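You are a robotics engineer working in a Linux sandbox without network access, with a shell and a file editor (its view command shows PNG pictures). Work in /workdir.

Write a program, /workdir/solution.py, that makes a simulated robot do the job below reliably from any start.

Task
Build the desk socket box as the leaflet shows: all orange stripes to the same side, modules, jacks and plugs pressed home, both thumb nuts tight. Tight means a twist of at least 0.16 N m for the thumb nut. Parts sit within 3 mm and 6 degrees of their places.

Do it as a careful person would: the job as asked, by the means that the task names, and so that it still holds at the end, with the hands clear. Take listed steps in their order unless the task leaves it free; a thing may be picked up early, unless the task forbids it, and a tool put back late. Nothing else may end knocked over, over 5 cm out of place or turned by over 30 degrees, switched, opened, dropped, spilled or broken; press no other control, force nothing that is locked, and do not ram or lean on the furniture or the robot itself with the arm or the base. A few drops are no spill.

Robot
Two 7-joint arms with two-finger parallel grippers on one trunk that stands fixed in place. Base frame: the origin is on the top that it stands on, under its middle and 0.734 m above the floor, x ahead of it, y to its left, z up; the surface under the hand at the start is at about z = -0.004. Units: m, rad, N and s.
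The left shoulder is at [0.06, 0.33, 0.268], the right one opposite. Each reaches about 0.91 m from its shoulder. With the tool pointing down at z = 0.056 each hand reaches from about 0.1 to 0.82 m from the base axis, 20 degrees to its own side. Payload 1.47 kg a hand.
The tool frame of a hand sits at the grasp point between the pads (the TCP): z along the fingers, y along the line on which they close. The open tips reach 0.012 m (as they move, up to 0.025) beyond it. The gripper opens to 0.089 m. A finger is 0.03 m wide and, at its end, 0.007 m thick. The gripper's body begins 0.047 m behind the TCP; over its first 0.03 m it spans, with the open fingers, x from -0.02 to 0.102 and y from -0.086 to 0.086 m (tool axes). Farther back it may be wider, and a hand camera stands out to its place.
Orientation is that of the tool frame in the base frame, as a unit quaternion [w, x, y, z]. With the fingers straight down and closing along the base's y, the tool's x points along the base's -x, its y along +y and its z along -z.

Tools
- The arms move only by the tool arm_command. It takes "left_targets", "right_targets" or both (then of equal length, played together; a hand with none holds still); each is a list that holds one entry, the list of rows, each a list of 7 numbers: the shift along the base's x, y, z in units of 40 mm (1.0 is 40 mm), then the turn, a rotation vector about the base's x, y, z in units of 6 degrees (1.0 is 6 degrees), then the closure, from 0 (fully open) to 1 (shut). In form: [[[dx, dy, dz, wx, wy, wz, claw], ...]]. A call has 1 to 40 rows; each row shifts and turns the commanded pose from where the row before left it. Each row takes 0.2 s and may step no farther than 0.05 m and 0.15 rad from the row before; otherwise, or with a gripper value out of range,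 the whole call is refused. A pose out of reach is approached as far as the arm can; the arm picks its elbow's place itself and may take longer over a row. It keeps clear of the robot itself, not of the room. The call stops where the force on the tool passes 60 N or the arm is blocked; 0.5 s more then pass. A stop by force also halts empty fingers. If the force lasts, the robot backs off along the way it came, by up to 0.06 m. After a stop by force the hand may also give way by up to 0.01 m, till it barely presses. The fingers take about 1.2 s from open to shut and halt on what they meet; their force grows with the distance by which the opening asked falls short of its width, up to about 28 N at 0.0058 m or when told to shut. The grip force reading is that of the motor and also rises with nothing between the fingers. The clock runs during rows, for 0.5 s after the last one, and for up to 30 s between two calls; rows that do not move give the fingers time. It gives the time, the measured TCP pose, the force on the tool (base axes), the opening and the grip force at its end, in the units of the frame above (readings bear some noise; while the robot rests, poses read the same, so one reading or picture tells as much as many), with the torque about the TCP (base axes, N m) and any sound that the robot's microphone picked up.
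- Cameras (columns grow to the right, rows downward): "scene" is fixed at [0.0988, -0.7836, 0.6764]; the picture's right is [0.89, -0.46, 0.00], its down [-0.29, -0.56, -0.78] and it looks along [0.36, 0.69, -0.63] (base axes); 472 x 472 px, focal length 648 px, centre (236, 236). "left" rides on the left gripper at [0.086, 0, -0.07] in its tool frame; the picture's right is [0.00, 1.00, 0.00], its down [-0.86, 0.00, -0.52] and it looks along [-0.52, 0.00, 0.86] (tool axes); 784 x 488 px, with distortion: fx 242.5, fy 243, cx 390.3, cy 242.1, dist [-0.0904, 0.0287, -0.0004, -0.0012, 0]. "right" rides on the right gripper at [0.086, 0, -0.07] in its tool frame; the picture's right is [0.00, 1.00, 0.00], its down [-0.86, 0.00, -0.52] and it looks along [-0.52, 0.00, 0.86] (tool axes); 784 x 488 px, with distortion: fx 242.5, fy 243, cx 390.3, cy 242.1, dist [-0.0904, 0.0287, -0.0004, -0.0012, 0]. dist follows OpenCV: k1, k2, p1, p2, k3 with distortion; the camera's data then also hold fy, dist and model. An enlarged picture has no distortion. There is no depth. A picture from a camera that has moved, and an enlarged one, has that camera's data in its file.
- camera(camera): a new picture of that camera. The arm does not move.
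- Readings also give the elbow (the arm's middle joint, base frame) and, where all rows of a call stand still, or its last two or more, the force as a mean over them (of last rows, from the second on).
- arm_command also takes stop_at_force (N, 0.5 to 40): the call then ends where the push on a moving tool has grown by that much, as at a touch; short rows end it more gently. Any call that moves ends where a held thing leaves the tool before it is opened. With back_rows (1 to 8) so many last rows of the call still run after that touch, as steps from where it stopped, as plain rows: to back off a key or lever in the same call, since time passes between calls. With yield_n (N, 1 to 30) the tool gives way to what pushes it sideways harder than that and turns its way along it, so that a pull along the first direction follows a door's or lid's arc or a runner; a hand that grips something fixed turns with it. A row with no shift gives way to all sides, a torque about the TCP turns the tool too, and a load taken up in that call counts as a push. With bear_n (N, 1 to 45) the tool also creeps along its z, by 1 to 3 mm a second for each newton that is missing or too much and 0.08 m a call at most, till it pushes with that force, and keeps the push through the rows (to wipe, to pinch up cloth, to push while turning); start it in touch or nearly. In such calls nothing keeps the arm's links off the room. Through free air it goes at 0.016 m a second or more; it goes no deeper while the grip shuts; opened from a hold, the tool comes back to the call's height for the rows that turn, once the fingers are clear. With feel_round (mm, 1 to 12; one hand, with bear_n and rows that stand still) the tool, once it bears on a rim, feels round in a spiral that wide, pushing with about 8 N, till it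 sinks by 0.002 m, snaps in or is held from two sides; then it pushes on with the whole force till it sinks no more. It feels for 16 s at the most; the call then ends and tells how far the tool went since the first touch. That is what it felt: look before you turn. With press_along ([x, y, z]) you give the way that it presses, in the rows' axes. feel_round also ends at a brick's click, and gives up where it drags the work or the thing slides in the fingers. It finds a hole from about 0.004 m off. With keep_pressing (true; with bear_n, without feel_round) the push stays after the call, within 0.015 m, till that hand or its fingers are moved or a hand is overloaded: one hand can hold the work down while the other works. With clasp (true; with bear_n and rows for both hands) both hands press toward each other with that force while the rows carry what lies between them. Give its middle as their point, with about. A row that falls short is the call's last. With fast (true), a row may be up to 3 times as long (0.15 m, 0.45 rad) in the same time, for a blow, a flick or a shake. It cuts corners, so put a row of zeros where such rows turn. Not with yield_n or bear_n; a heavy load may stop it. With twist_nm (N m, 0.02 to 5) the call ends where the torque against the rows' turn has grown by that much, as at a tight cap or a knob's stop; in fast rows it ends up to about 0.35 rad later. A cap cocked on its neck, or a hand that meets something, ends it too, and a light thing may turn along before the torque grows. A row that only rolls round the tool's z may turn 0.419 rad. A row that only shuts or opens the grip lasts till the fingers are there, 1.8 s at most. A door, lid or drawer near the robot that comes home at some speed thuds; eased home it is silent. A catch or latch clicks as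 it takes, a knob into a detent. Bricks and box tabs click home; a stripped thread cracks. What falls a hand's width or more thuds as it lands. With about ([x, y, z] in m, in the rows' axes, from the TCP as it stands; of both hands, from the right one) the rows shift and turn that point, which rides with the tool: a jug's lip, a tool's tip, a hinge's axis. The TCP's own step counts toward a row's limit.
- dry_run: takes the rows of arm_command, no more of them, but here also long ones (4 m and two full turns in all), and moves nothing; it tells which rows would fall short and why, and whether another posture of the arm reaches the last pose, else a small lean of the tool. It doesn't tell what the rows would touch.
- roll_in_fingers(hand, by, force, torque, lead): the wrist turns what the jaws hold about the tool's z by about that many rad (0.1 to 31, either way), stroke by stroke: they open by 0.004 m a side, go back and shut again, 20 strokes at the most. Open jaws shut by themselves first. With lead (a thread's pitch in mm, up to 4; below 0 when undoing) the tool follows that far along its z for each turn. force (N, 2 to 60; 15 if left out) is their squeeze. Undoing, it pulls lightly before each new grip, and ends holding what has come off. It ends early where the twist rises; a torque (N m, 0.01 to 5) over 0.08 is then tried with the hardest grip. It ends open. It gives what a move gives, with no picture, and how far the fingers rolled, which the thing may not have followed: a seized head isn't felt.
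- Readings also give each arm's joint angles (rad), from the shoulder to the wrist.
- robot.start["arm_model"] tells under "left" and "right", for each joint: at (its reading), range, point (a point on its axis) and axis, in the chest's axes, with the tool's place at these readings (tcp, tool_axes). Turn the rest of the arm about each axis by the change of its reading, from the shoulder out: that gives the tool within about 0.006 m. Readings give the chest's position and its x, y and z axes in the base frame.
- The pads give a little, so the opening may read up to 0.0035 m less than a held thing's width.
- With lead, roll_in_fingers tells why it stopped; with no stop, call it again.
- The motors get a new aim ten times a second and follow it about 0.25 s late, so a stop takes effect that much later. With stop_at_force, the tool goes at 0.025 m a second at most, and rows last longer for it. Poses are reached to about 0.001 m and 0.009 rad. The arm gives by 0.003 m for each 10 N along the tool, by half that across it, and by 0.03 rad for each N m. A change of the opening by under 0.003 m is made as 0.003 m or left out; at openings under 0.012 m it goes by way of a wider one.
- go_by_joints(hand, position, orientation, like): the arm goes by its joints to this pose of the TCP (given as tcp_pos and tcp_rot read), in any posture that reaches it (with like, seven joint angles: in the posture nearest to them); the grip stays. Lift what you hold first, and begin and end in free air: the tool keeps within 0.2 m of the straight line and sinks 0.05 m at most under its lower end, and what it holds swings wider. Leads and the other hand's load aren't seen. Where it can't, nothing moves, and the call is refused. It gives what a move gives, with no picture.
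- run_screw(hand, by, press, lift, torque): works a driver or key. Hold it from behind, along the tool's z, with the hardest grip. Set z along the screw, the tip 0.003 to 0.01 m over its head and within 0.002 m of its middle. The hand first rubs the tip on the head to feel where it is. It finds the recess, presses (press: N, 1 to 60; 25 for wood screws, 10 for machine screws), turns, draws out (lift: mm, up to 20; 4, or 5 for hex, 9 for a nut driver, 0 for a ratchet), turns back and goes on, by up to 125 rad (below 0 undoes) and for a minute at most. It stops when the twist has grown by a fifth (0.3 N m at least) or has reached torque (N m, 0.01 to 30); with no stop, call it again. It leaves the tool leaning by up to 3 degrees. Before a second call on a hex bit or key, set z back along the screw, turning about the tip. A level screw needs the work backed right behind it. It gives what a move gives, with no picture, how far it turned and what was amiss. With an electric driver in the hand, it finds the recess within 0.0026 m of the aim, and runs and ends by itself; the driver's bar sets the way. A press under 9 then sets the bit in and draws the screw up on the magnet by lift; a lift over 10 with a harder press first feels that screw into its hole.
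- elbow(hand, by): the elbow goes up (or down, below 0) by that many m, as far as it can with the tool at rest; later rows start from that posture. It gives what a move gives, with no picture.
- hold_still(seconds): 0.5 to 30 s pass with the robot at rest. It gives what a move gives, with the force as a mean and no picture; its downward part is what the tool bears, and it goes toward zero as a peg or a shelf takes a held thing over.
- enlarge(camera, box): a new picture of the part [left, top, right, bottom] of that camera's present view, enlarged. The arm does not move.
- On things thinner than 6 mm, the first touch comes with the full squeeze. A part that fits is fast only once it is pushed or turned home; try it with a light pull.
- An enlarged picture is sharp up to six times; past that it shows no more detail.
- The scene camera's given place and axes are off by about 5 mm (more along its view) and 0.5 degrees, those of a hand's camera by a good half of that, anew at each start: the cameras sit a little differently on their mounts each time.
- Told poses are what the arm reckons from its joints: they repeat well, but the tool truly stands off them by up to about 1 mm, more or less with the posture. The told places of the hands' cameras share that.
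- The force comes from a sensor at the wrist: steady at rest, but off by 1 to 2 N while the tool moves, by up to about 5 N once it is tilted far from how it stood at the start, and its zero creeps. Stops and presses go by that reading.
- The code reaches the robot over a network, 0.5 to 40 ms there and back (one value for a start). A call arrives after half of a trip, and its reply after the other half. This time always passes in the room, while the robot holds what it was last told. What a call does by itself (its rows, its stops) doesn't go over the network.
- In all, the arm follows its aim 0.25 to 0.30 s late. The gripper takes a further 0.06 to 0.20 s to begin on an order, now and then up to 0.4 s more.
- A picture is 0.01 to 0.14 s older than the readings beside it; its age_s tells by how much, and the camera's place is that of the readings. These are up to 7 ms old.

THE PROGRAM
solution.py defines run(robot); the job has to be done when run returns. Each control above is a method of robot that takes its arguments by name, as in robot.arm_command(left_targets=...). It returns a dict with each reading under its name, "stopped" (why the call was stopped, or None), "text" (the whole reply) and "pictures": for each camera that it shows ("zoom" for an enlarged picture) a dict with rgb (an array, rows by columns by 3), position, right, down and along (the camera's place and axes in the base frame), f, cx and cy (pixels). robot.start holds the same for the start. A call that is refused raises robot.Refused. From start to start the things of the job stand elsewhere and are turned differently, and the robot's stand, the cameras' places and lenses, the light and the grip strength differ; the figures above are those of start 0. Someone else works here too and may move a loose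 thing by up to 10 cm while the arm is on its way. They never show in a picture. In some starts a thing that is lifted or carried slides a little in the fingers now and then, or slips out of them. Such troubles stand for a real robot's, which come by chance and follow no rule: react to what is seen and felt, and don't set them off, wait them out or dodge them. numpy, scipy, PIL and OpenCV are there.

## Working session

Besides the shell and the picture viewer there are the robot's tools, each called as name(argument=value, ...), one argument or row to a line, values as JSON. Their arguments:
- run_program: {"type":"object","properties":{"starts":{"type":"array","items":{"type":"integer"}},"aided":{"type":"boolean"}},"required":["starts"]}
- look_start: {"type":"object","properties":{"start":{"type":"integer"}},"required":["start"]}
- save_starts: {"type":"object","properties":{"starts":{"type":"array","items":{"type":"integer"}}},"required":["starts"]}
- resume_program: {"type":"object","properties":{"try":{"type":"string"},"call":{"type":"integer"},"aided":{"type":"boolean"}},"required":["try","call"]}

Start 0 reads:
time: 0.0
left_tcp_pos: [0.4493, 0.1125, 0.2535]
left_tcp_rot: [0.0, 0.0, 1.0, 0.0]
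left_force: [0.0, 0.0, 0.0]
left_moment: [0.0, 0.0, 0.0]
left_gripper_width: 0.0888
left_grip_force: 0.1
left_joint angles: [0.504, -0.096, 0.005, 2.073, 0.0, 1.162, -2.632]
left_elbow: [0.0809, 0.318, 0.5651]
right_tcp_pos: [0.4702, -0.3933, 0.2802]
right_tcp_rot: [-0.001, 0.001, 1.0, -0.001]
right_force: [0.0, 0.0, 0.0]
right_moment: [0.0, 0.0, 0.0]
right_gripper_width: 0.0888
right_grip_force: 0.0
right_joint angles: [-1.065, -0.318, 0.808, 2.107, 0.237, 1.267, 2.787]
right_elbow: [0.0658, -0.2622, 0.558]
chest position: [-0.0002, -0.0001, 0.268]
chest axes: [[1.0, 0.0, 0.0], [0.0, 1.0, 0.0], [0.0, 0.0, 1.0]]
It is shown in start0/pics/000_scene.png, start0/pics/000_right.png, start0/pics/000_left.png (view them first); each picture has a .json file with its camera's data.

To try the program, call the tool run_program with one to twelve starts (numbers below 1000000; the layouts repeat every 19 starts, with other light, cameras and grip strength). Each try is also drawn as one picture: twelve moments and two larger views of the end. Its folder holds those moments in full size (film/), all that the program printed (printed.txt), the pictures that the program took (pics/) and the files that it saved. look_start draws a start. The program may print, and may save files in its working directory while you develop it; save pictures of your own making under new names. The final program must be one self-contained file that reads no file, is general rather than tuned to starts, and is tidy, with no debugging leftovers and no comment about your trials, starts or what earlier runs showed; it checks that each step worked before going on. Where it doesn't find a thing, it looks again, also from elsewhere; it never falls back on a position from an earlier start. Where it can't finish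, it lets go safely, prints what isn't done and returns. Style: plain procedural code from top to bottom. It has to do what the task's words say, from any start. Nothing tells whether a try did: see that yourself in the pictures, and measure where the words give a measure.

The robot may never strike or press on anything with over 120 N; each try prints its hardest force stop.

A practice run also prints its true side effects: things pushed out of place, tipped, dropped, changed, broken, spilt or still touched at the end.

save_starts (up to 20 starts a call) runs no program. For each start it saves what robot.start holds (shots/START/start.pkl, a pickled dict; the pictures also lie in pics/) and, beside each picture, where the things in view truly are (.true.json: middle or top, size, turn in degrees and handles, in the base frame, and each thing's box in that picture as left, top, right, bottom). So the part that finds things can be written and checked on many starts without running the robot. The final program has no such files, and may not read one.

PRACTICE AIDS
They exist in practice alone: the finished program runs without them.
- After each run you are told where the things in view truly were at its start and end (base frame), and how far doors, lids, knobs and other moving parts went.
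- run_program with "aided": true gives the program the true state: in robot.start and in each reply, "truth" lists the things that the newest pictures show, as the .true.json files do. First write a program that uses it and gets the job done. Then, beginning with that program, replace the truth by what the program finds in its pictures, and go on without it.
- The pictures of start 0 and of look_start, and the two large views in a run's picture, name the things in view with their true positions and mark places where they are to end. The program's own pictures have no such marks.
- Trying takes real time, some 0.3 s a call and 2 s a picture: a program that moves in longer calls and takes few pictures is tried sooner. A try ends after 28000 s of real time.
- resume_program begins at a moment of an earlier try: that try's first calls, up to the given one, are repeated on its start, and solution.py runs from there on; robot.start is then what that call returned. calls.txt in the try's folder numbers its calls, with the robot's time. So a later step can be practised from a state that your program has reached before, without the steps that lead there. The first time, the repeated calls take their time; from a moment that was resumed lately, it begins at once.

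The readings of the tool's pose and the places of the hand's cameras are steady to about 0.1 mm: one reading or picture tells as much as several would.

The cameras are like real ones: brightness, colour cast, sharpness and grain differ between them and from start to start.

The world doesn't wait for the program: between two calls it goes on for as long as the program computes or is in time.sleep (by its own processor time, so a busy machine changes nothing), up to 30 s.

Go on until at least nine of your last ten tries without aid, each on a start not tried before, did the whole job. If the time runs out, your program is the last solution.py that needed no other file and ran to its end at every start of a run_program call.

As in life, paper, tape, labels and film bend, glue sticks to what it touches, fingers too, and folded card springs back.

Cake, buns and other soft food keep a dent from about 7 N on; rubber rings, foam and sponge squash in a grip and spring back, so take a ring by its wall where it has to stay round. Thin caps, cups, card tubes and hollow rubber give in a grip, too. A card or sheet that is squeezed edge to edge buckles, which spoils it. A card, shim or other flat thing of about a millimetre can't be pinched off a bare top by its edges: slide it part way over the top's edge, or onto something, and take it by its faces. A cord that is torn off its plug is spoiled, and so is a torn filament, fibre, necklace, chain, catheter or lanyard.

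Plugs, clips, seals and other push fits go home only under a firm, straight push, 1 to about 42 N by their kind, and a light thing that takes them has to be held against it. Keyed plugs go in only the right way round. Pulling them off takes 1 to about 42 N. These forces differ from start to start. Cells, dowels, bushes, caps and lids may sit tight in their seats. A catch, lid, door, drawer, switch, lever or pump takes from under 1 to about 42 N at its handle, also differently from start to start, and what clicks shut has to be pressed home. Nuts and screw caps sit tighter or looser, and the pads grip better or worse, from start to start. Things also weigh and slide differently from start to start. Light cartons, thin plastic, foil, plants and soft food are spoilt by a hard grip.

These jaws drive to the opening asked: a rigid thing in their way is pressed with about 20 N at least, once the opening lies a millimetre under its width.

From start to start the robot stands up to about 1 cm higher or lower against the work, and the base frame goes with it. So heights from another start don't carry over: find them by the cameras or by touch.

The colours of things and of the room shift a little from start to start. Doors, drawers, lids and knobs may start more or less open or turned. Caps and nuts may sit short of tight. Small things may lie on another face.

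```bash
cd /workdir; ls -laR . | head -50; cat start0/pics/*.json; nproc; python3 -c "import cv2, scipy, numpy; print(cv2.__version__, scipy.__version__, numpy.__version__)"
```

```text
.:
total 16
drwxr-xr-x  4 agent agent 4096 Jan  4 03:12 .
drwxr-xr-x 22 root  root  4096 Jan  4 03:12 ..
drwxr-xr-x  2 agent agent 4096 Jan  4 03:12 pics
drwxr-xr-x  3 agent agent 4096 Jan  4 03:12 start0

./pics:
total 8
drwxr-xr-x 2 agent agent 4096 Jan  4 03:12 .
drwxr-xr-x 4 agent agent 4096 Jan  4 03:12 ..

./start0:
total 12
drwxr-xr-x 3 agent agent 4096 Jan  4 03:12 .
drwxr-xr-x 4 agent agent 4096 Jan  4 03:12 ..
drwxr-xr-x 2 agent agent 4096 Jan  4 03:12 pics

./start0/pics:
total 1340
drwxr-xr-x 2 agent agent   4096 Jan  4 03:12 .
drwxr-xr-x 3 agent agent   4096 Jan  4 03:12 ..
-rw-r--r-- 1 agent agent    275 Jan  1  1970 000_left.json
-rw-r--r-- 1 agent agent 463292 Jan  1  1970 000_left.png
-rw-r--r-- 1 agent agent    277 Jan  1  1970 000_right.json
-rw-r--r-- 1 agent agent 532263 Jan  1  1970 000_right.png
-rw-r--r-- 1 agent agent    199 Jan  1  1970 000_scene.json
-rw-r--r-- 1 agent agent 348182 Jan  1  1970 000_scene.png
{"position": [0.3635, 0.1124, 0.3238], "right": [0.0001, 1.0, 0.0001], "down": [0.8562, -0.0001, 0.5168], "along": [0.5168, 0.0001, -0.8562], "f": 242.5, "cx": 390.3, "cy": 242.1, "fy": 243.0, "dist": [-0.0904, 0.0287, -0.0004, -0.0012, 0], "model": "radial", "age_s": 0.085}{"position": [0.3831, -0.3932, 0.3499], "right": [0.0013, 1.0, -0.0001], "down": [0.8571, -0.001, 0.5152], "along": [0.5152, -0.0008, -0.8571], "f": 242.5, "cx": 390.3, "cy": 242.1, "fy": 243.0, "dist": [-0.0904, 0.0287, -0.0004, -0.0012, 0], "model": "radial", "age_s": 0.089}{"position": [0.0988, -0.7836, 0.6764], "right": [0.8877, -0.4604, 0.0], "down": [-0.2904, -0.5598, -0.7761], "along":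 [0.3573, 0.6889, -0.6307], "f": 648.4, "cx": 236.0, "cy": 236.0, "age_s": 0.102}2
4.12.0 1.16.1 2.3.5
```

View /workdir/start0/pics/000_scene.png

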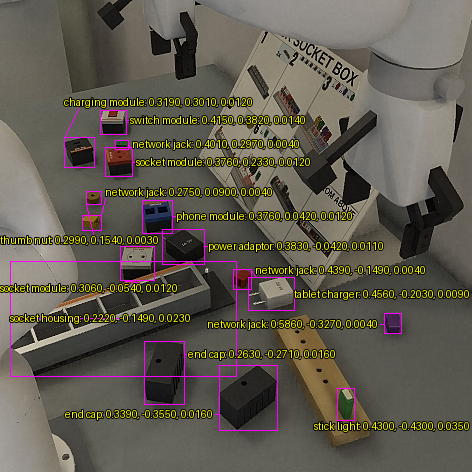

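View /workdir/start0/pics/000_right.png

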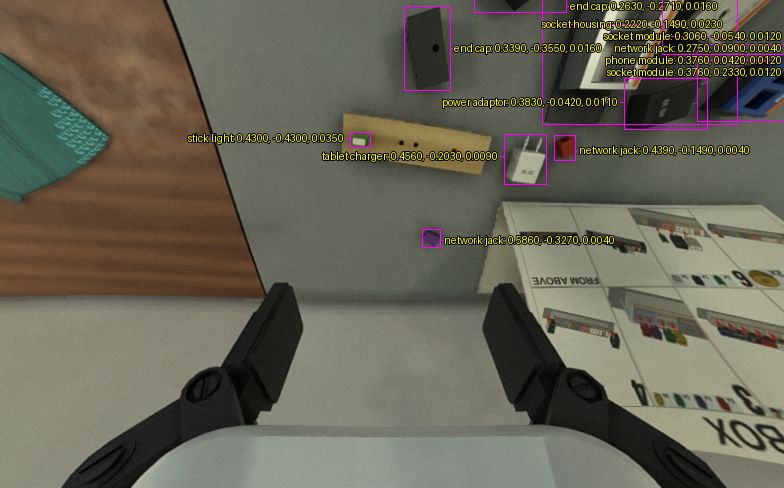

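View /workdir/start0/pics/000_left.png

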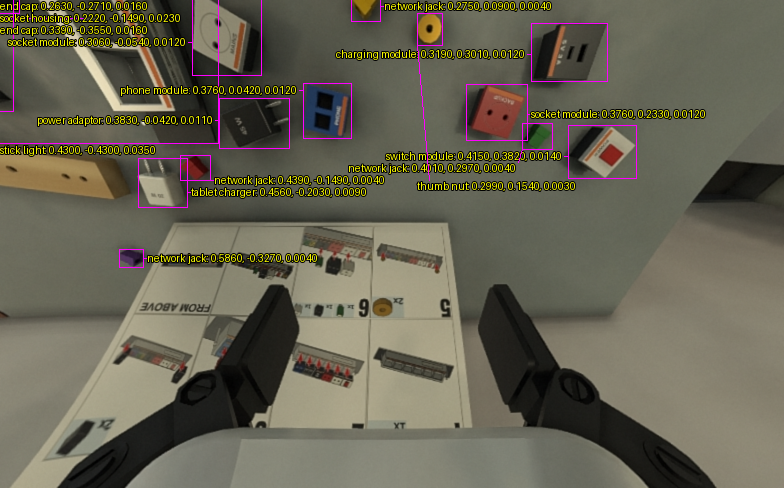

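save_starts(
  starts=[0,1,2,3,4,5,6,7,8,9,10,11,12,13,14,15,16,17,18],
)

```text
shots/0: start.pkl, pics/000_scene.true.json, pics/000_right.true.json, pics/000_left.true.json
shots/1: start.pkl, pics/000_scene.true.json, pics/000_right.true.json, pics/000_left.true.json
shots/2: start.pkl, pics/000_scene.true.json, pics/000_right.true.json, pics/000_left.true.json
shots/3: start.pkl, pics/000_scene.true.json, pics/000_right.true.json, pics/000_left.true.json
shots/4: start.pkl, pics/000_scene.true.json, pics/000_right.true.json, pics/000_left.true.json
shots/5: start.pkl, pics/000_scene.true.json, pics/000_right.true.json, pics/000_left.true.json
shots/6: start.pkl, pics/000_scene.true.json, pics/000_right.true.json, pics/000_left.true.json
shots/7: start.pkl, pics/000_scene.true.json, pics/000_right.true.json, pics/000_left.true.json
shots/8: start.pkl, pics/000_scene.true.json, pics/000_right.true.json, pics/000_left.true.json
shots/9: start.pkl, pics/000_scene.true.json, pics/000_right.true.json, pics/000_left.true.json
shots/10: start.pkl, pics/000_scene.true.json, pics/000_right.true.json, pics/000_left.true.json
shots/11: start.pkl, pics/000_scene.true.json, pics/000_right.true.json, pics/000_left.true.json
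shots/12: start.pkl, pics/000_scene.true.json, pics/000_right.true.json, pics/000_left.true.json
shots/13: start.pkl, pics/000_scene.true.json, pics/000_right.true.json, pics/000_left.true.json
shots/14: start.pkl, pics/000_scene.true.json, pics/000_right.true.json, pics/000_left.true.json
shots/15: start.pkl, pics/000_scene.true.json, pics/000_right.true.json, pics/000_left.true.json
shots/16: start.pkl, pics/000_scene.true.json, pics/000_right.true.json, pics/000_left.true.json
shots/17: start.pkl, pics/000_scene.true.json, pics/000_right.true.json, pics/000_left.true.json
shots/18: start.pkl, pics/000_scene.true.json, pics/000_right.true.json, pics/000_left.true.json
```

look_start(
  start=1,
)

```text
time: 0.0
left_tcp_pos: [0.3988, 0.2353, 0.3059]
left_tcp_rot: [0.0, 0.0, 1.0, 0.0]
left_force: [0.0, 0.0, 0.0]
left_moment: [0.0, 0.0, 0.0]
left_gripper_width: 0.0889
left_grip_force: 0.1
left_joint angles: [0.845, -0.492, -0.457, 2.231, -0.215, 1.365, -2.662]
left_elbow: [0.0131, 0.418, 0.548]
right_tcp_pos: [0.3805, -0.0909, 0.3428]
right_tcp_rot: [0.0, -0.001, 1.0, -0.001]
right_force: [0.0, 0.0, 0.0]
right_moment: [0.0, 0.0, 0.0]
right_gripper_width: 0.0889
right_grip_force: 0.1
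right_joint angles: [0.826, -0.269, -0.157, 1.986, -0.044, 1.422, -2.463]
right_elbow: [0.0471, -0.3561, 0.564]
chest position: [0.0, -0.0, 0.2679]
chest axes: [[1.0, -0.0001, 0.0], [0.0001, 1.0, 0.0], [0.0, 0.0, 1.0]]
pictures: runs/002_start1/pics/000_scene.png, runs/002_start1/pics/000_right.png, runs/002_start1/pics/000_left.png
```

```bash
cd /workdir; ls -R shots/0 runs; cat shots/0/pics/000_scene.true.json | python3 -m json.tool | tr -d '\n ' | sed 's/},{/},\n{/g'; echo; python3 -c "
import pickle
d=pickle.load(open('shots/0/start.pkl','rb'))
for k,v in d.items():
    if k=='pictures':
        for c,p in v.items(): print(c,{a:(b if a!='rgb' else b.shape) for a,b in p.items()})
    else: print(k,v)
"
```

```text
runs:
002_start1

runs/002_start1:
pics

runs/002_start1/pics:
000_left.json
000_left.png
000_right.json
000_right.png
000_scene.json
000_scene.png

shots/0:
pics
start.pkl

shots/0/pics:
000_left.json
000_left.png
000_left.true.json
000_right.json
000_right.png
000_right.true.json
000_scene.json
000_scene.png
000_scene.true.json
{"time_s":0.0,"things":[{"name":"sockethousing","centre":[0.222,-0.149,0.023],"size":[0.372,0.076,0.054],"yaw":-180.0,"tilt":0,"foot_top_z":[-0.004,0.05],"box":[10,261,236,376]},
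{"name":"endcap","centre":[0.263,-0.271,0.016],"size":[0.035,0.066,0.04],"yaw":-37.0,"tilt":0,"foot_top_z":[-0.004,0.036],"box":[144,341,184,404]},
{"name":"endcap","centre":[0.339,-0.355,0.016],"size":[0.035,0.066,0.04],"yaw":-75.0,"tilt":0,"foot_top_z":[-0.004,0.036],"box":[219,365,277,430]},
{"name":"switchmodule","centre":[0.415,0.382,0.014],"size":[0.045,0.045,0.035],"yaw":-27.0,"tilt":0,"foot_top_z":[-0.004,0.031],"box":[100,110,126,134]},
{"name":"socketmodule","centre":[0.306,-0.054,0.012],"size":[0.045,0.045,0.032],"yaw":153.0,"tilt":0,"foot_top_z":[-0.004,0.028],"box":[120,246,154,280]},
{"name":"socketmodule","centre":[0.376,0.233,0.012],"size":[0.045,0.045,0.032],"yaw":-103.0,"tilt":0,"foot_top_z":[-0.004,0.028],"box":[105,147,132,176]},
{"name":"chargingmodule","centre":[0.319,0.301,0.012],"size":[0.045,0.045,0.032],"yaw":0.0,"tilt":0,"foot_top_z":[-0.004,0.028],"box":[64,137,94,167]},
{"name":"phonemodule","centre":[0.376,0.042,0.012],"size":[0.045,0.045,0.032],"yaw":166.0,"tilt":0,"foot_top_z":[-0.004,0.028],"box":[142,200,172,233]},
{"name":"networkjack","centre":[0.275,0.09,0.004],"size":[0.017,0.019,0.024],"yaw":135.0,"tilt":85,"foot_top_z":[-0.005,0.014],"box":[82,215,101,230]},
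{"name":"networkjack","centre":[0.401,0.297,0.004],"size":[0.017,0.019,0.024],"yaw":-26.0,"tilt":85,"foot_top_z":[-0.005,0.014],"box":[115,140,128,149]},
{"name":"networkjack","centre":[0.586,-0.327,0.004],"size":[0.017,0.019,0.024],"yaw":-118.0,"tilt":85,"foot_top_z":[-0.005,0.014],"box":[384,313,401,333]},
{"name":"networkjack","centre":[0.439,-0.149,0.004],"size":[0.017,0.019,0.024],"yaw":30.0,"tilt":85,"foot_top_z":[-0.005,0.014],"box":[233,269,251,289]},
{"name":"tabletcharger","centre":[0.456,-0.203,0.009],"size":[0.036,0.026,0.061],"yaw":84.0,"tilt":90,"foot_top_z":[-0.004,0.022],"box":[248,277,294,310]},
{"name":"poweradaptor","centre":[0.383,-0.042,0.011],"size":[0.04,0.03,0.069],"yaw":16.0,"tilt":90,"foot_top_z":[-0.004,0.026],"box":[162,229,204,264]},
{"name":"sticklight","centre":[0.43,-0.43,0.035],"size":[0.02,0.01,0.048],"yaw":-98.0,"tilt":0,"foot_top_z":[0.011,0.059],"box":[337,388,354,420]},
{"name":"thumbnut","centre":[0.299,0.154,0.003],"size":[0.025,0.024,0.014],"yaw":39.0,"tilt":0,"foot_top_z":[-0.004,0.01],"box":[86,191,101,204]}]}
stopped None
text time: 0.0
left_tcp_pos: [0.4493, 0.1125, 0.2535]
left_tcp_rot: [0.0, 0.0, 1.0, 0.0]
left_force: [0.0, 0.0, 0.0]
left_moment: [0.0, 0.0, 0.0]
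left_gripper_width: 0.0888
left_grip_force: 0.1
left_joint angles: [0.504, -0.096, 0.005, 2.073, 0.0, 1.162, -2.632]
left_elbow: [0.0809, 0.318, 0.5651]
right_tcp_pos: [0.4702, -0.3933, 0.2802]
right_tcp_rot: [-0.001, 0.001, 1.0, -0.001]
right_force: [0.0, 0.0, 0.0]
right_moment: [0.0, 0.0, 0.0]
right_gripper_width: 0.0888
right_grip_force: 0.0
right_joint angles: [-1.065, -0.318, 0.808, 2.107, 0.237, 1.267, 2.787]
right_elbow: [0.0658, -0.2622, 0.558]
chest position: [-0.0002, -0.0001, 0.268]
chest axes: [[1.0, 0.0, 0.0], [0.0, 1.0, 0.0], [0.0, 0.0, 1.0]]
time 0.0
left_tcp_pos [0.4493, 0.1125, 0.2535]
left_tcp_rot [0.0, 0.0, 1.0, 0.0]
left_force [0.0, 0.0, 0.0]
left_moment [0.0, 0.0, 0.0]
left_gripper_width 0.0888
left_grip_force 0.1
left_joint angles [0.504, -0.096, 0.005, 2.073, 0.0, 1.162, -2.632]
left_elbow [0.0809, 0.318, 0.5651]
right_tcp_pos [0.4702, -0.3933, 0.2802]
right_tcp_rot [-0.001, 0.001, 1.0, -0.001]
right_force [0.0, 0.0, 0.0]
right_moment [0.0, 0.0, 0.0]
right_gripper_width 0.0888
right_grip_force 0.0
right_joint angles [-1.065, -0.318, 0.808, 2.107, 0.237, 1.267, 2.787]
right_elbow [0.0658, -0.2622, 0.558]
chest position [-0.0002, -0.0001, 0.268]
chest axes [[1.0, 0.0, 0.0], [0.0, 1.0, 0.0], [0.0, 0.0, 1.0]]
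scene {'position': array([ 0.0988, -0.7836,  0.6764]), 'right': array([ 0.8877, -0.4604,  0.    ]), 'down': array([-0.2904, -0.5598, -0.7761]), 'along': array([ 0.3573,  0.6889, -0.6307]), 'f': 648.4, 'cx': 236.0, 'cy': 236.0, 'age_s': 0.102, 'rgb': (472, 472, 3)}
right {'position': array([ 0.3831, -0.3932,  0.3499]), 'right': array([ 1.3e-03,  1.0e+00, -1.0e-04]), 'down': array([ 0.8571, -0.001 ,  0.5152]), 'along': array([ 5.152e-01, -8.000e-04, -8.571e-01]), 'f': 242.5, 'cx': 390.3, 'cy': 242.1, 'fy': 243.0, 'dist': array([-0.0904,  0.0287, -0.0004, -0.0012,  0.    ]), 'model': 'radial', 'age_s': 0.089, 'rgb': (488, 784, 3)}
left {'position': array([0.3635, 0.1124, 0.3238]), 'right': array([1.e-04, 1.e+00, 1.e-04]), 'down': array([ 8.562e-01, -1.000e-04,  5.168e-01]), 'along': array([ 5.168e-01,  1.000e-04, -8.562e-01]), 'f': 242.5, 'cx': 390.3, 'cy': 242.1, 'fy': 243.0, 'dist': array([-0.0904,  0.0287, -0.0004, -0.0012,  0.    ]), 'model': 'radial', 'age_s': 0.085, 'rgb': (488, 784, 3)}
arm_model {'left': {'at': [0.50405, -0.09529, 0.00559, 2.0731, 0.0007, 1.16309, -2.63196], 'range': [[-3.05433, 3.05433], [-2.02458, 2.05949], [-3.05433, 3.05433], [-0.05236, 3.15905], [-3.05433, 3.05433], [-1.65806, 3.10669], [-3.05433, 3.05433]], 'point': [[0.06, 0.33, 0.0], [0.06, 0.33, 0.0], [0.0356, 0.3435, 0.2917], [0.0812, 0.318, 0.2967], [0.3826, 0.1496, 0.2323], [0.3826, 0.1496, 0.2323], [0.449, 0.1125, 0.1353]], 'axis': [[0.0, 0.0, -1.0], [0.4829, 0.8757, 0.0], [0.0833, -0.0459, -0.9955], [0.4878, 0.8729, 0.0005], [-0.8017, 0.4478, 0.3959], [0.4876, 0.8731, -0.0001], [-0.0005, 0.0005, 1.0]], 'slides': [False, False, False, False, False, False, False], 'tcp': [0.4491, 0.1124, -0.0145], 'tool_axes': [[-1.0, -0.0003, -0.0005], [-0.0003, 1.0, -0.0005], [0.0005, -0.0005, -1.0]]},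 'right': {'at': [-1.06535, -0.31713, 0.80721, 2.10626, 0.23702, 1.26763, 2.78659], 'range': [[-3.05433, 3.05433], [-2.02458, 2.05949], [-3.05433, 3.05433], [-0.05236, 3.15905], [-3.05433, 3.05433], [-1.65806, 3.10669], [-3.05433, 3.05433]], 'point': [[0.06, -0.33, 0.0], [0.06, -0.33, 0.0], [0.0158, -0.25, 0.2784], [0.0656, -0.2619, 0.2897], [0.3994, -0.3666, 0.2591], [0.3994, -0.3666, 0.2591], [0.4705, -0.3931, 0.162]], 'axis': [[0.0, 0.0, 1.0], [0.8749, 0.4842, 0.0], [-0.151, 0.2729, 0.9501], [0.2727, 0.9354, -0.2253], [0.8942, -0.3328, -0.2994], [0.3484, 0.9373, -0.0013], [-0.0013, -0.0009, -1.0]], 'slides': [False, False, False, False, False, False, False], 'tcp': [0.4703, -0.3933, 0.0122], 'tool_axes': [[-1.0, 0.0009, 0.0013], [0.0009, 1.0, -0.0009], [-0.0013, -0.0009, -1.0]]}}
```

View /workdir/runs/002_start1/pics/000_scene.png

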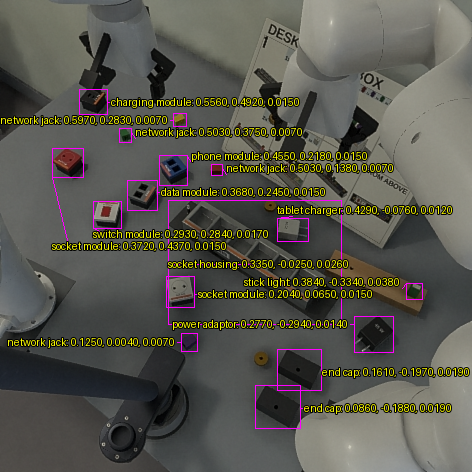

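```bash
cd /workdir; mkdir -p dev v; cat > dev/ov.py <<'E'
import pickle, json, numpy as np, cv2
ims=[]
for s in range(19):
    d=pickle.load(open(f'shots/{s}/start.pkl','rb'))
    p=d['pictures']['scene']
    print(s,'scene',p['position'],p['f'],p['rgb'].shape,'L',d['left_tcp_pos'],'R',d['right_tcp_pos'], d['pictures']['left']['f'], d['pictures']['left']['rgb'].shape)
    im=cv2.resize(p['rgb'][...,::-1],(472,472)).copy()
    cv2.putText(im,str(s),(5,25),0,1,(0,255,255),2)
    ims.append(im)
ims.append(np.zeros_like(ims[0]))
for k in range(2):
    pass
cv2.imwrite('v/ov0.png',np.vstack([np.hstack(ims[0:4]),np.hstack(ims[4:8]),np.hstack(ims[8:12])]))
cv2.imwrite('v/ov1.png',np.vstack([np.hstack(ims[12:16]),np.hstack(ims[16:20])]))
E
python3 dev/ov.py
cat > solution.py <<'E'
import numpy as np
def run(robot):
    r = robot.enlarge(camera="scene", box=[220,30,420,290])
    print(r["text"]); print({k:(v if k!='rgb' else v.shape) for k,v in r["pictures"]["zoom"].items()})
    r = robot.enlarge(camera="scene", box=[0,230,240,400])
    r = robot.enlarge(camera="right", box=[480,190,784,488])
    print(r["text"]); print({k:(v if k!='rgb' else v.shape) for k,v in r["pictures"]["zoom"].items()})
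    r = robot.enlarge(camera="right", box=[540,0,740,130])
    r = robot.enlarge(camera="left", box=[200,0,650,200])
    print(r.keys())
    print(r.get("truth"))
E
```

```text
0 scene [ 0.0988 -0.7836  0.6764] 648.4 (472, 472, 3) L [0.4493, 0.1125, 0.2535] R [0.4702, -0.3933, 0.2802] 242.5 (488, 784, 3)
1 scene [-0.1577 -0.2236  0.9588] 543.0 (472, 472, 3) L [0.3988, 0.2353, 0.3059] R [0.3805, -0.0909, 0.3428] 242.5 (488, 784, 3)
2 scene [-0.0126 -0.0138  1.0399] 470.3 (472, 472, 3) L [0.3863, 0.0636, 0.3427] R [0.3996, -0.2916, 0.2669] 242.5 (488, 784, 3)
3 scene [-0.0565  0.9382  0.8591] 560.7 (472, 472, 3) L [0.3489, 0.4006, 0.3282] R [0.4628, -0.0079, 0.2881] 242.5 (488, 784, 3)
4 scene [0.0423 0.1844 1.0807] 448.8 (472, 472, 3) L [0.4077, 0.219, 0.2994] R [0.4543, -0.0869, 0.2645] 242.5 (488, 784, 3)
5 scene [-0.6006 -1.1507  0.6238] 553.9 (472, 472, 3) L [0.4622, 0.0028, 0.2665] R [0.222, -0.6963, 0.265] 242.5 (488, 784, 3)
6 scene [0.1186 0.8138 0.6418] 585.3 (472, 472, 3) L [0.3366, 0.2011, 0.3462] R [0.4422, -0.1362, 0.2588] 242.5 (488, 784, 3)
7 scene [-0.2318 -0.6028  0.9186] 536.5 (472, 472, 3) L [0.449, 0.1118, 0.2718] R [0.3937, -0.2963, 0.3406] 242.5 (488, 784, 3)
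8 scene [ 0.0136 -0.0796  1.1408] 465.1 (472, 472, 3) L [0.3903, 0.0315, 0.3036] R [0.3851, -0.3319, 0.3311] 242.5 (488, 784, 3)
9 scene [0.0041 0.0257 1.1197] 439.0 (472, 472, 3) L [0.356, 0.1627, 0.3187] R [0.4219, -0.1898, 0.2438] 242.5 (488, 784, 3)
10 scene [-0.0344 -0.8676  0.8822] 434.8 (472, 472, 3) L [0.4997, -0.0123, 0.3082] R [0.4021, -0.4327, 0.3467] 242.5 (488, 784, 3)
11 scene [-0.2463 -1.1379  0.9515] 559.8 (472, 472, 3) L [0.39, 0.0348, 0.2834] R [0.4323, -0.4734, 0.2615] 242.5 (488, 784, 3)
12 scene [ 0.1423 -0.8171  0.5504] 553.0 (472, 472, 3) L [0.3606, 0.5426, 0.3578] R [0.4562, 0.0802, 0.2824] 242.5 (488, 784, 3)
13 scene [-0.3421  0.7668  1.6041] 648.4 (472, 472, 3) L [0.4335, 0.4713, 0.2492] R [0.4618, 0.03, 0.2972] 242.5 (488, 784, 3)
14 scene [-0.0541 -0.0023  1.1211] 483.1 (472, 472, 3) L [0.3741, 0.116, 0.3491] R [0.5499, -0.3303, 0.2163] 242.5 (488, 784, 3)
15 scene [ 0.2596 -0.8908  0.6749] 463.2 (472, 472, 3) L [0.4083, 0.3048, 0.2535] R [0.3886, -0.0454, 0.3176] 242.5 (488, 784, 3)
16 scene [-0.3132  0.3815  0.8554] 496.5 (472, 472, 3) L [0.3417, 0.1919, 0.3513] R [0.4224, -0.1889, 0.3003] 242.5 (488, 784, 3)
17 scene [-0.2434 -0.0276  1.4752] 648.4 (472, 472, 3) L [0.398, 0.493, 0.3065] R [0.4622, -0.0192, 0.2738] 242.5 (488, 784, 3)
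18 scene [ 0.1277 -0.917   0.7301] 541.4 (472, 472, 3) L [0.3895, 0.0416, 0.3093] R [0.352, -0.3014, 0.3391] 242.5 (488, 784, 3)
```

run_program(
  starts=[0],
  aided=true,
)

```text
start 0: the program ran to its end; ended at 0 s after 5 calls; force stops 0; side effects: none; picture: runs/003_start0/film.png
truly, at the start (base frame, m): socket housing middle [0.222, -0.149, 0.023], turned -180.0 degrees; end cap middle [0.263, -0.271, 0.016], turned -37.0 degrees; end cap middle [0.339, -0.355, 0.016], turned -75.0 degrees; switch module middle [0.415, 0.382, 0.014], turned -27.0 degrees; socket module middle [0.306, -0.054, 0.012], turned 153.0 degrees; socket module middle [0.376, 0.233, 0.012], turned -103.0 degrees; charging module middle [0.319, 0.301, 0.012], turned 0.0 degrees; phone module middle [0.376, 0.042, 0.012], turned 166.0 degrees; network jack middle [0.275, 0.09, 0.004], turned 135.0 degrees; network jack middle [0.401, 0.297, 0.004], turned -26.0 degrees; network jack middle [0.586, -0.327, 0.004], turned -118.0 degrees; network jack middle [0.439, -0.149, 0.004], turned 30.0 degrees; tablet charger middle [0.456, -0.203, 0.009], turned 84.0 degrees; power adaptor middle [0.383, -0.042, 0.011], turned 16.0 degrees; stick light middle [0.43, -0.43, 0.035], turned -98.0 degrees; thumb nut middle [0.299, 0.154, 0.003], turned 39.0 degrees
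truly, at the end (base frame, m): socket housing middle [0.222, -0.149, 0.023], turned -180.0 degrees; end cap middle [0.263, -0.271, 0.016], turned -37.0 degrees; end cap middle [0.339, -0.355, 0.016], turned -75.0 degrees; switch module middle [0.415, 0.382, 0.014], turned -27.0 degrees; socket module middle [0.306, -0.054, 0.012], turned 153.0 degrees; socket module middle [0.376, 0.233, 0.012], turned -103.0 degrees; charging module middle [0.319, 0.301, 0.012], turned 0.0 degrees; phone module middle [0.376, 0.042, 0.012], turned 166.0 degrees; network jack middle [0.275, 0.09, 0.004], turned 135.0 degrees; network jack middle [0.401, 0.297, 0.004], turned -26.0 degrees; network jack middle [0.586, -0.327, 0.004], turned -118.0 degrees; network jack middle [0.439, -0.149, 0.004], turned 30.0 degrees; tablet charger middle [0.456, -0.203, 0.009], turned 84.0 degrees; power adaptor middle [0.383, -0.042, 0.011], turned 16.0 degrees; stick light middle [0.43, -0.43, 0.035], turned -98.0 degrees; thumb nut middle [0.299, 0.154, 0.003], turned 39.0 degrees
.8, 'cx': 23.7, 'cy': 85.0, 'age_s': 0.11, 'rgb': (488, 784, 3)}
dict_keys(['stopped', 'text', '1.62 times; it has an f, cx and cy of its own', 'truth', 'pictures'])
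[{'name': 'socket housing', 'centre': [0.222, -0.149, 0.023], 'size': [0.372, 0.076, 0.054], 'yaw': -180.0, 'tilt': 0, 'foot_top_z': [-0.004, 0.05]}, {'name': 'end cap', 'centre': [0.263, -0.271, 0.016], 'size': [0.035, 0.066, 0.04], 'yaw': -37.0, 'tilt': 0, 'foot_top_z': [-0.004, 0.036]}, {'name': 'end cap', 'centre': [0.339, -0.355, 0.016], 'size': [0.035, 0.066, 0.04], 'yaw': -75.0, 'tilt': 0, 'foot_top_z': [-0.004, 0.036]}, {'name': 'switch module', 'centre': [0.415, 0.382, 0.014], 'size': [0.045, 0.045, 0.035], 'yaw': -27.0, 'tilt': 0, 'foot_top_z': [-0.004, 0.031]}, {'name': 'socket module', 'centre': [0.306, -0.054, 0.012], 'size': [0.045, 0.045, 0.032], 'yaw': 153.0, 'tilt': 0, 'foot_top_z': [-0.004, 0.028]}, {'name': 'socket module', 'centre': [0.376, 0.233, 0.012], 'size': [0.045, 0.045, 0.032], 'yaw': -103.0, 'tilt': 0, 'foot_top_z': [-0.004, 0.028]}, {'name': 'charging module', 'centre': [0.319, 0.301, 0.012], 'size': [0.045, 0.045, 0.032], 'yaw': 0.0, 'tilt': 0, 'foot_top_z': [-0.004, 0.028]}, {'name': 'phone module', 'centre': [0.376, 0.042, 0.012], 'size': [0.045, 0.045, 0.032], 'yaw': 166.0, 'tilt': 0, 'foot_top_z': [-0.004, 0.028]}, {'name': 'network jack', 'centre': [0.275, 0.09, 0.004], 'size': [0.017, 0.019, 0.024], 'yaw': 135.0, 'tilt': 85, 'foot_top_z': [-0.005, 0.014]}, {'name': 'network jack', 'centre': [0.401, 0.297, 0.004], 'size': [0.017, 0.019, 0.024], 'yaw': -26.0, 'tilt': 85, 'foot_top_z': [-0.005, 0.014]}, {'name': 'network jack', 'centre': [0.586, -0.327, 0.004], 'size': [0.017, 0.019, 0.024], 'yaw': -118.0, 'tilt': 85, 'foot_top_z': [-0.005, 0.014]}, {'name': 'network jack', 'centre': [0.439, -0.149, 0.004], 'size': [0.017, 0.019, 0.024], 'yaw': 30.0, 'tilt': 85, 'foot_top_z': [-0.005, 0.014]}, {'name': 'tablet charger', 'centre': [0.456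, -0.203, 0.009], 'size': [0.036, 0.026, 0.061], 'yaw': 84.0, 'tilt': 90, 'foot_top_z': [-0.004, 0.022]}, {'name': 'power adaptor', 'centre': [0.383, -0.042, 0.011], 'size': [0.04, 0.03, 0.069], 'yaw': 16.0, 'tilt': 90, 'foot_top_z': [-0.004, 0.026]}, {'name': 'stick light', 'centre': [0.43, -0.43, 0.035], 'size': [0.02, 0.01, 0.048], 'yaw': -98.0, 'tilt': 0, 'foot_top_z': [0.011, 0.059]}, {'name': 'thumb nut', 'centre': [0.299, 0.154, 0.003], 'size': [0.025, 0.024, 0.014], 'yaw': 39.0, 'tilt': 0, 'foot_top_z': [-0.004, 0.01]}]
```

View /workdir/v/ov0.png

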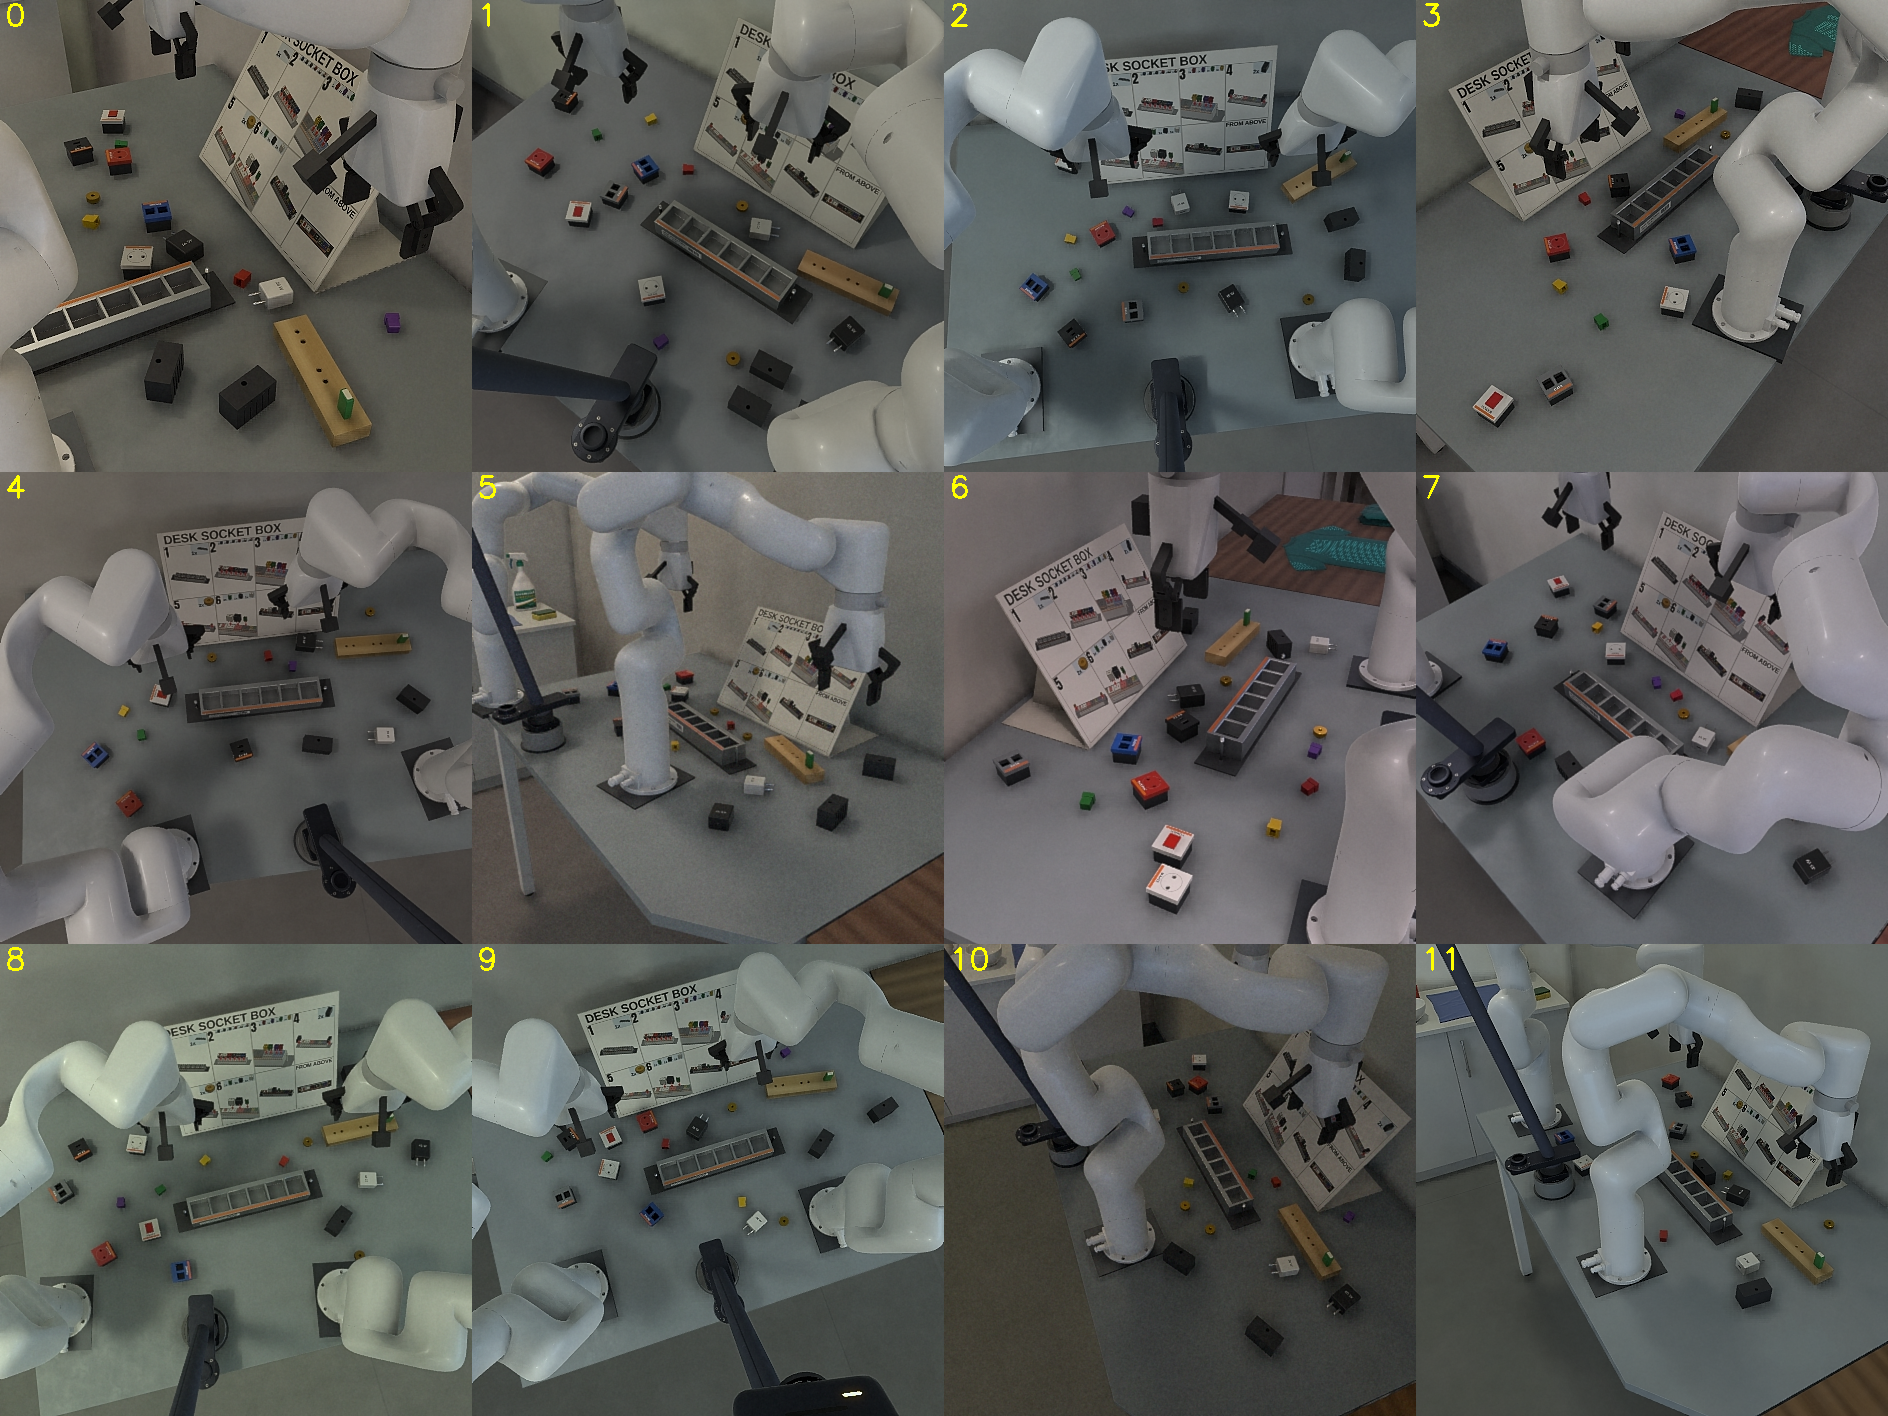

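```bash
cd /workdir; ls runs/003_start0 runs/003_start0/*; cat runs/003_start0/printed.txt | cut -c1-600; cat runs/003_start0/calls.txt
```

```text
runs/003_start0/calls.txt
runs/003_start0/film.png
runs/003_start0/printed.txt
runs/003_start0/solution.py

runs/003_start0:
calls.txt
film
film.png
pics
printed.txt
solution.py

runs/003_start0/film:
00_0s.png
01_0s.png
02_0s.png
03_0s.png
04_0s.png
05_0s.png
06_0s.png
07_0s.png
08_0s.png
09_0s.png
10_0s.png
11_0s.png

runs/003_start0/pics:
000_left.json
000_left.png
000_right.json
000_right.png
000_scene.json
000_scene.png
001_zoom.json
001_zoom.png
002_zoom.json
002_zoom.png
003_zoom.json
003_zoom.png
004_zoom.json
004_zoom.png
005_zoom.json
005_zoom.png
1.82 times; it has an f, cx and cy of its own
{'position': array([ 0.0988, -0.7836,  0.6764]), 'right': array([ 0.8877, -0.4604,  0.    ]), 'down': array([-0.2904, -0.5598, -0.7761]), 'along': array([ 0.3573,  0.6889, -0.6307]), 'f': 1177.1, 'cx': 83.5, 'cy': 374.0, 'age_s': 0.086, 'rgb': (472, 472, 3)}
1.52 times; it has an f, cx and cy of its own
{'position': array([ 0.3831, -0.3931,  0.3499]), 'right': array([6.e-04, 1.e+00, 4.e-04]), 'down': array([ 8.572e-01, -7.000e-04,  5.150e-01]), 'along': array([ 5.150e-01, -1.000e-04, -8.572e-01]), 'f': 369.8, 'cx': 23.7, 'cy': 85.0, 'age_s': 0.11, 'rgb': (488, 784, 3)}
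dict_keys(['stopped', 'text', '1.62 times; it has an f, cx and cy of its own', 'truth', 'pictures'])
[{'name': 'socket housing', 'centre': [0.222, -0.149, 0.023], 'size': [0.372, 0.076, 0.054], 'yaw': -180.0, 'tilt': 0, 'foot_top_z': [-0.004, 0.05]}, {'name': 'end cap', 'centre': [0.263, -0.271, 0.016], 'size': [0.035, 0.066, 0.04], 'yaw': -37.0, 'tilt': 0, 'foot_top_z': [-0.004, 0.036]}, {'name': 'end cap', 'centre': [0.339, -0.355, 0.016], 'size': [0.035, 0.066, 0.04], 'yaw': -75.0, 'tilt': 0, 'foot_top_z': [-0.004, 0.036]}, {'name': 'switch module', 'centre': [0.415, 0.382, 0.014], 'size': [0.045, 0.045, 0.035], 'yaw': -27.0, 'tilt': 0, 'foot_top_z': [-0.004, 0.031]}, {'name': 'socket modu
1 0.1 s enlarge
2 0.1 s enlarge
3 0.1 s enlarge
4 0.2 s enlarge
5 0.2 s enlarge
```

View /workdir/v/ov1.png

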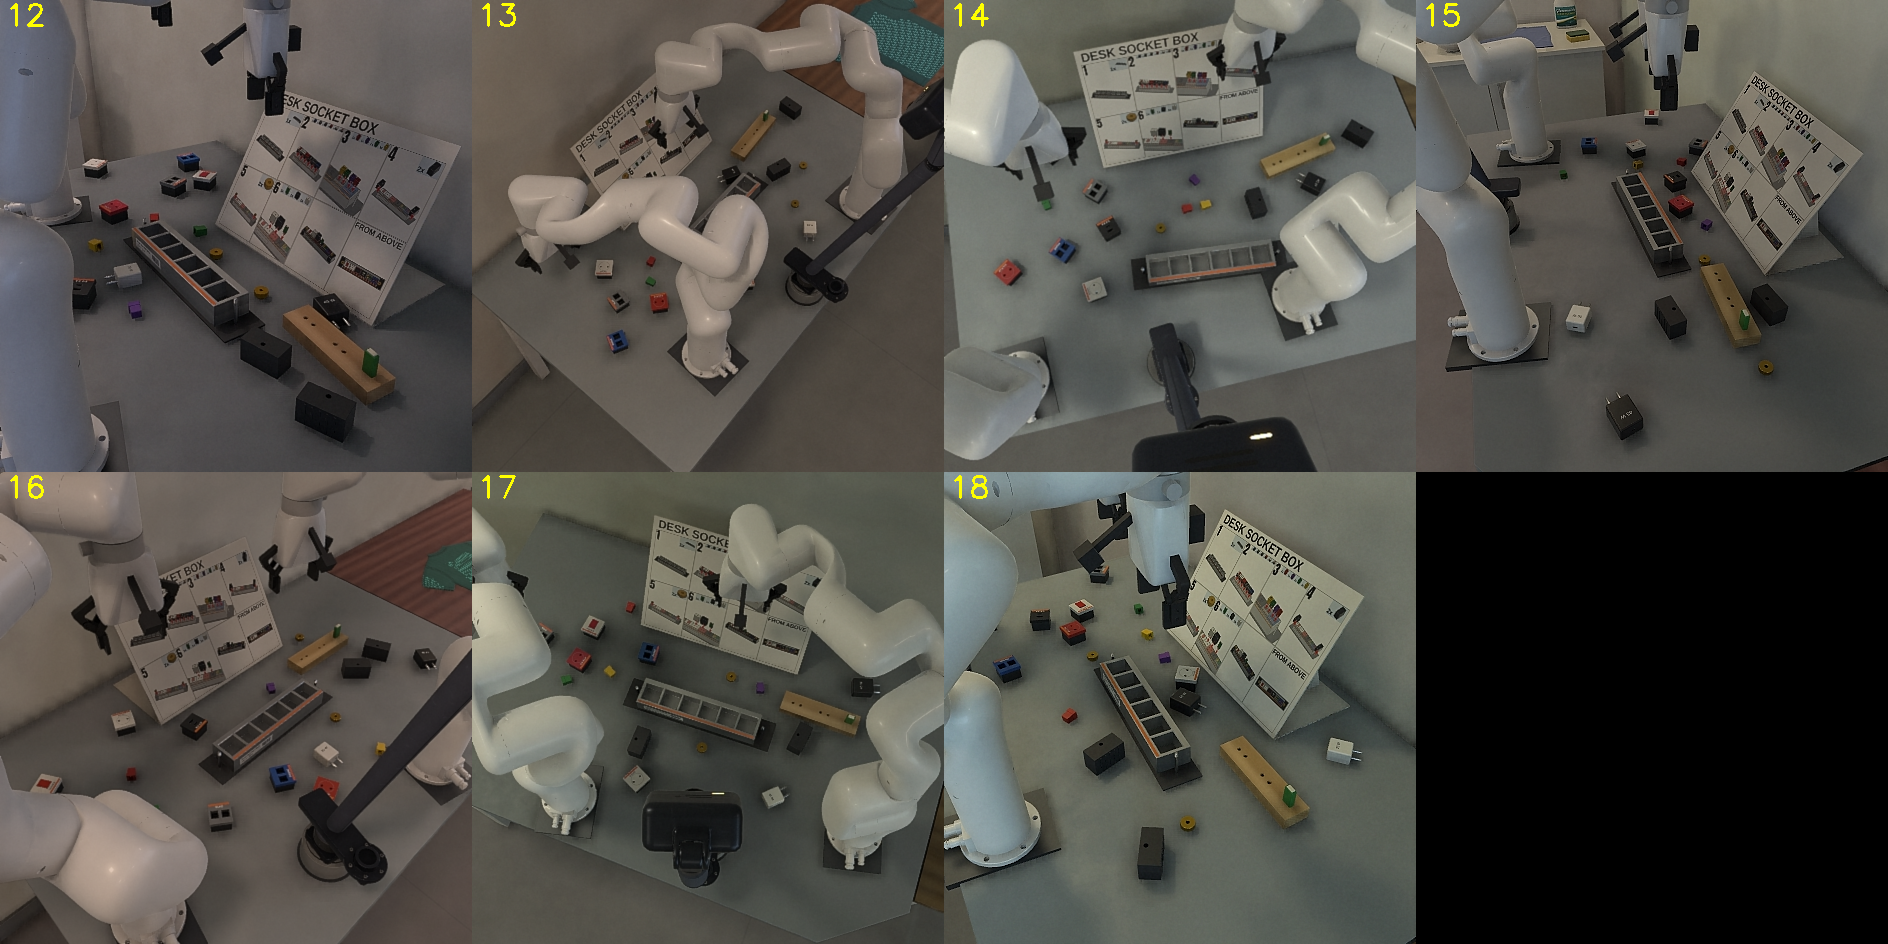

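```bash
cd /workdir; cat > solution.py <<'E'
import numpy as np
def run(robot):
    for b in ([220,80,470,330],[235,105,335,205],[280,110,380,210],[320,125,420,225],[370,140,470,240],[215,165,315,265],[255,180,355,280],[285,200,385,300],[320,215,420,315]):
        r = robot.enlarge(camera="scene", box=b)
E
```

```text
(no output)
```

run_program(
  starts=[12],
)

```text
start 12: the program ran to its end; ended at 0 s after 9 calls; force stops 0; side effects: none; picture: runs/004_start12/film.png
truly, at the start (base frame, m): socket housing middle [0.285, -0.006, 0.025], turned -73.0 degrees; end cap middle [0.351, -0.249, 0.018], turned 34.0 degrees; end cap middle [0.385, -0.374, 0.018], turned -139.0 degrees; switch module middle [0.411, 0.367, 0.016], turned 142.0 degrees; socket module middle [0.167, 0.517, 0.014], turned 53.0 degrees; socket module middle [0.187, 0.262, 0.014], turned -63.0 degrees; charging module middle [0.103, -0.022, 0.014], turned 158.0 degrees; data module middle [0.333, 0.356, 0.014], turned 39.0 degrees; phone module middle [0.397, 0.489, 0.014], turned -167.0 degrees; network jack middle [0.139, 0.147, 0.007], turned 124.0 degrees; network jack middle [0.347, 0.144, 0.007], turned 8.0 degrees; network jack middle [0.187, -0.082, 0.007], turned -86.0 degrees; network jack middle [0.266, 0.219, 0.007], turned -101.0 degrees; tablet charger middle [0.178, 0.013, 0.011], turned 97.0 degrees; power adaptor middle [0.483, -0.191, 0.013], turned -176.0 degrees; stick light middle [0.467, -0.333, 0.037], turned -76.0 degrees
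truly, at the end (base frame, m): socket housing middle [0.285, -0.006, 0.025], turned -73.0 degrees; end cap middle [0.351, -0.249, 0.018], turned 34.0 degrees; end cap middle [0.385, -0.374, 0.018], turned -139.0 degrees; switch module middle [0.411, 0.367, 0.016], turned 142.0 degrees; socket module middle [0.167, 0.517, 0.014], turned 53.0 degrees; socket module middle [0.187, 0.262, 0.014], turned -63.0 degrees; charging module middle [0.103, -0.022, 0.014], turned 158.0 degrees; data module middle [0.333, 0.356, 0.014], turned 39.0 degrees; phone module middle [0.397, 0.489, 0.014], turned -167.0 degrees; network jack middle [0.139, 0.147, 0.007], turned 124.0 degrees; network jack middle [0.347, 0.144, 0.007], turned 8.0 degrees; network jack middle [0.187, -0.082, 0.007], turned -86.0 degrees; network jack middle [0.266, 0.219, 0.007], turned -101.0 degrees; tablet charger middle [0.178, 0.013, 0.011], turned 97.0 degrees; power adaptor middle [0.483, -0.191, 0.013], turned -176.0 degrees; stick light middle [0.467, -0.333, 0.037], turned -76.0 degrees
```

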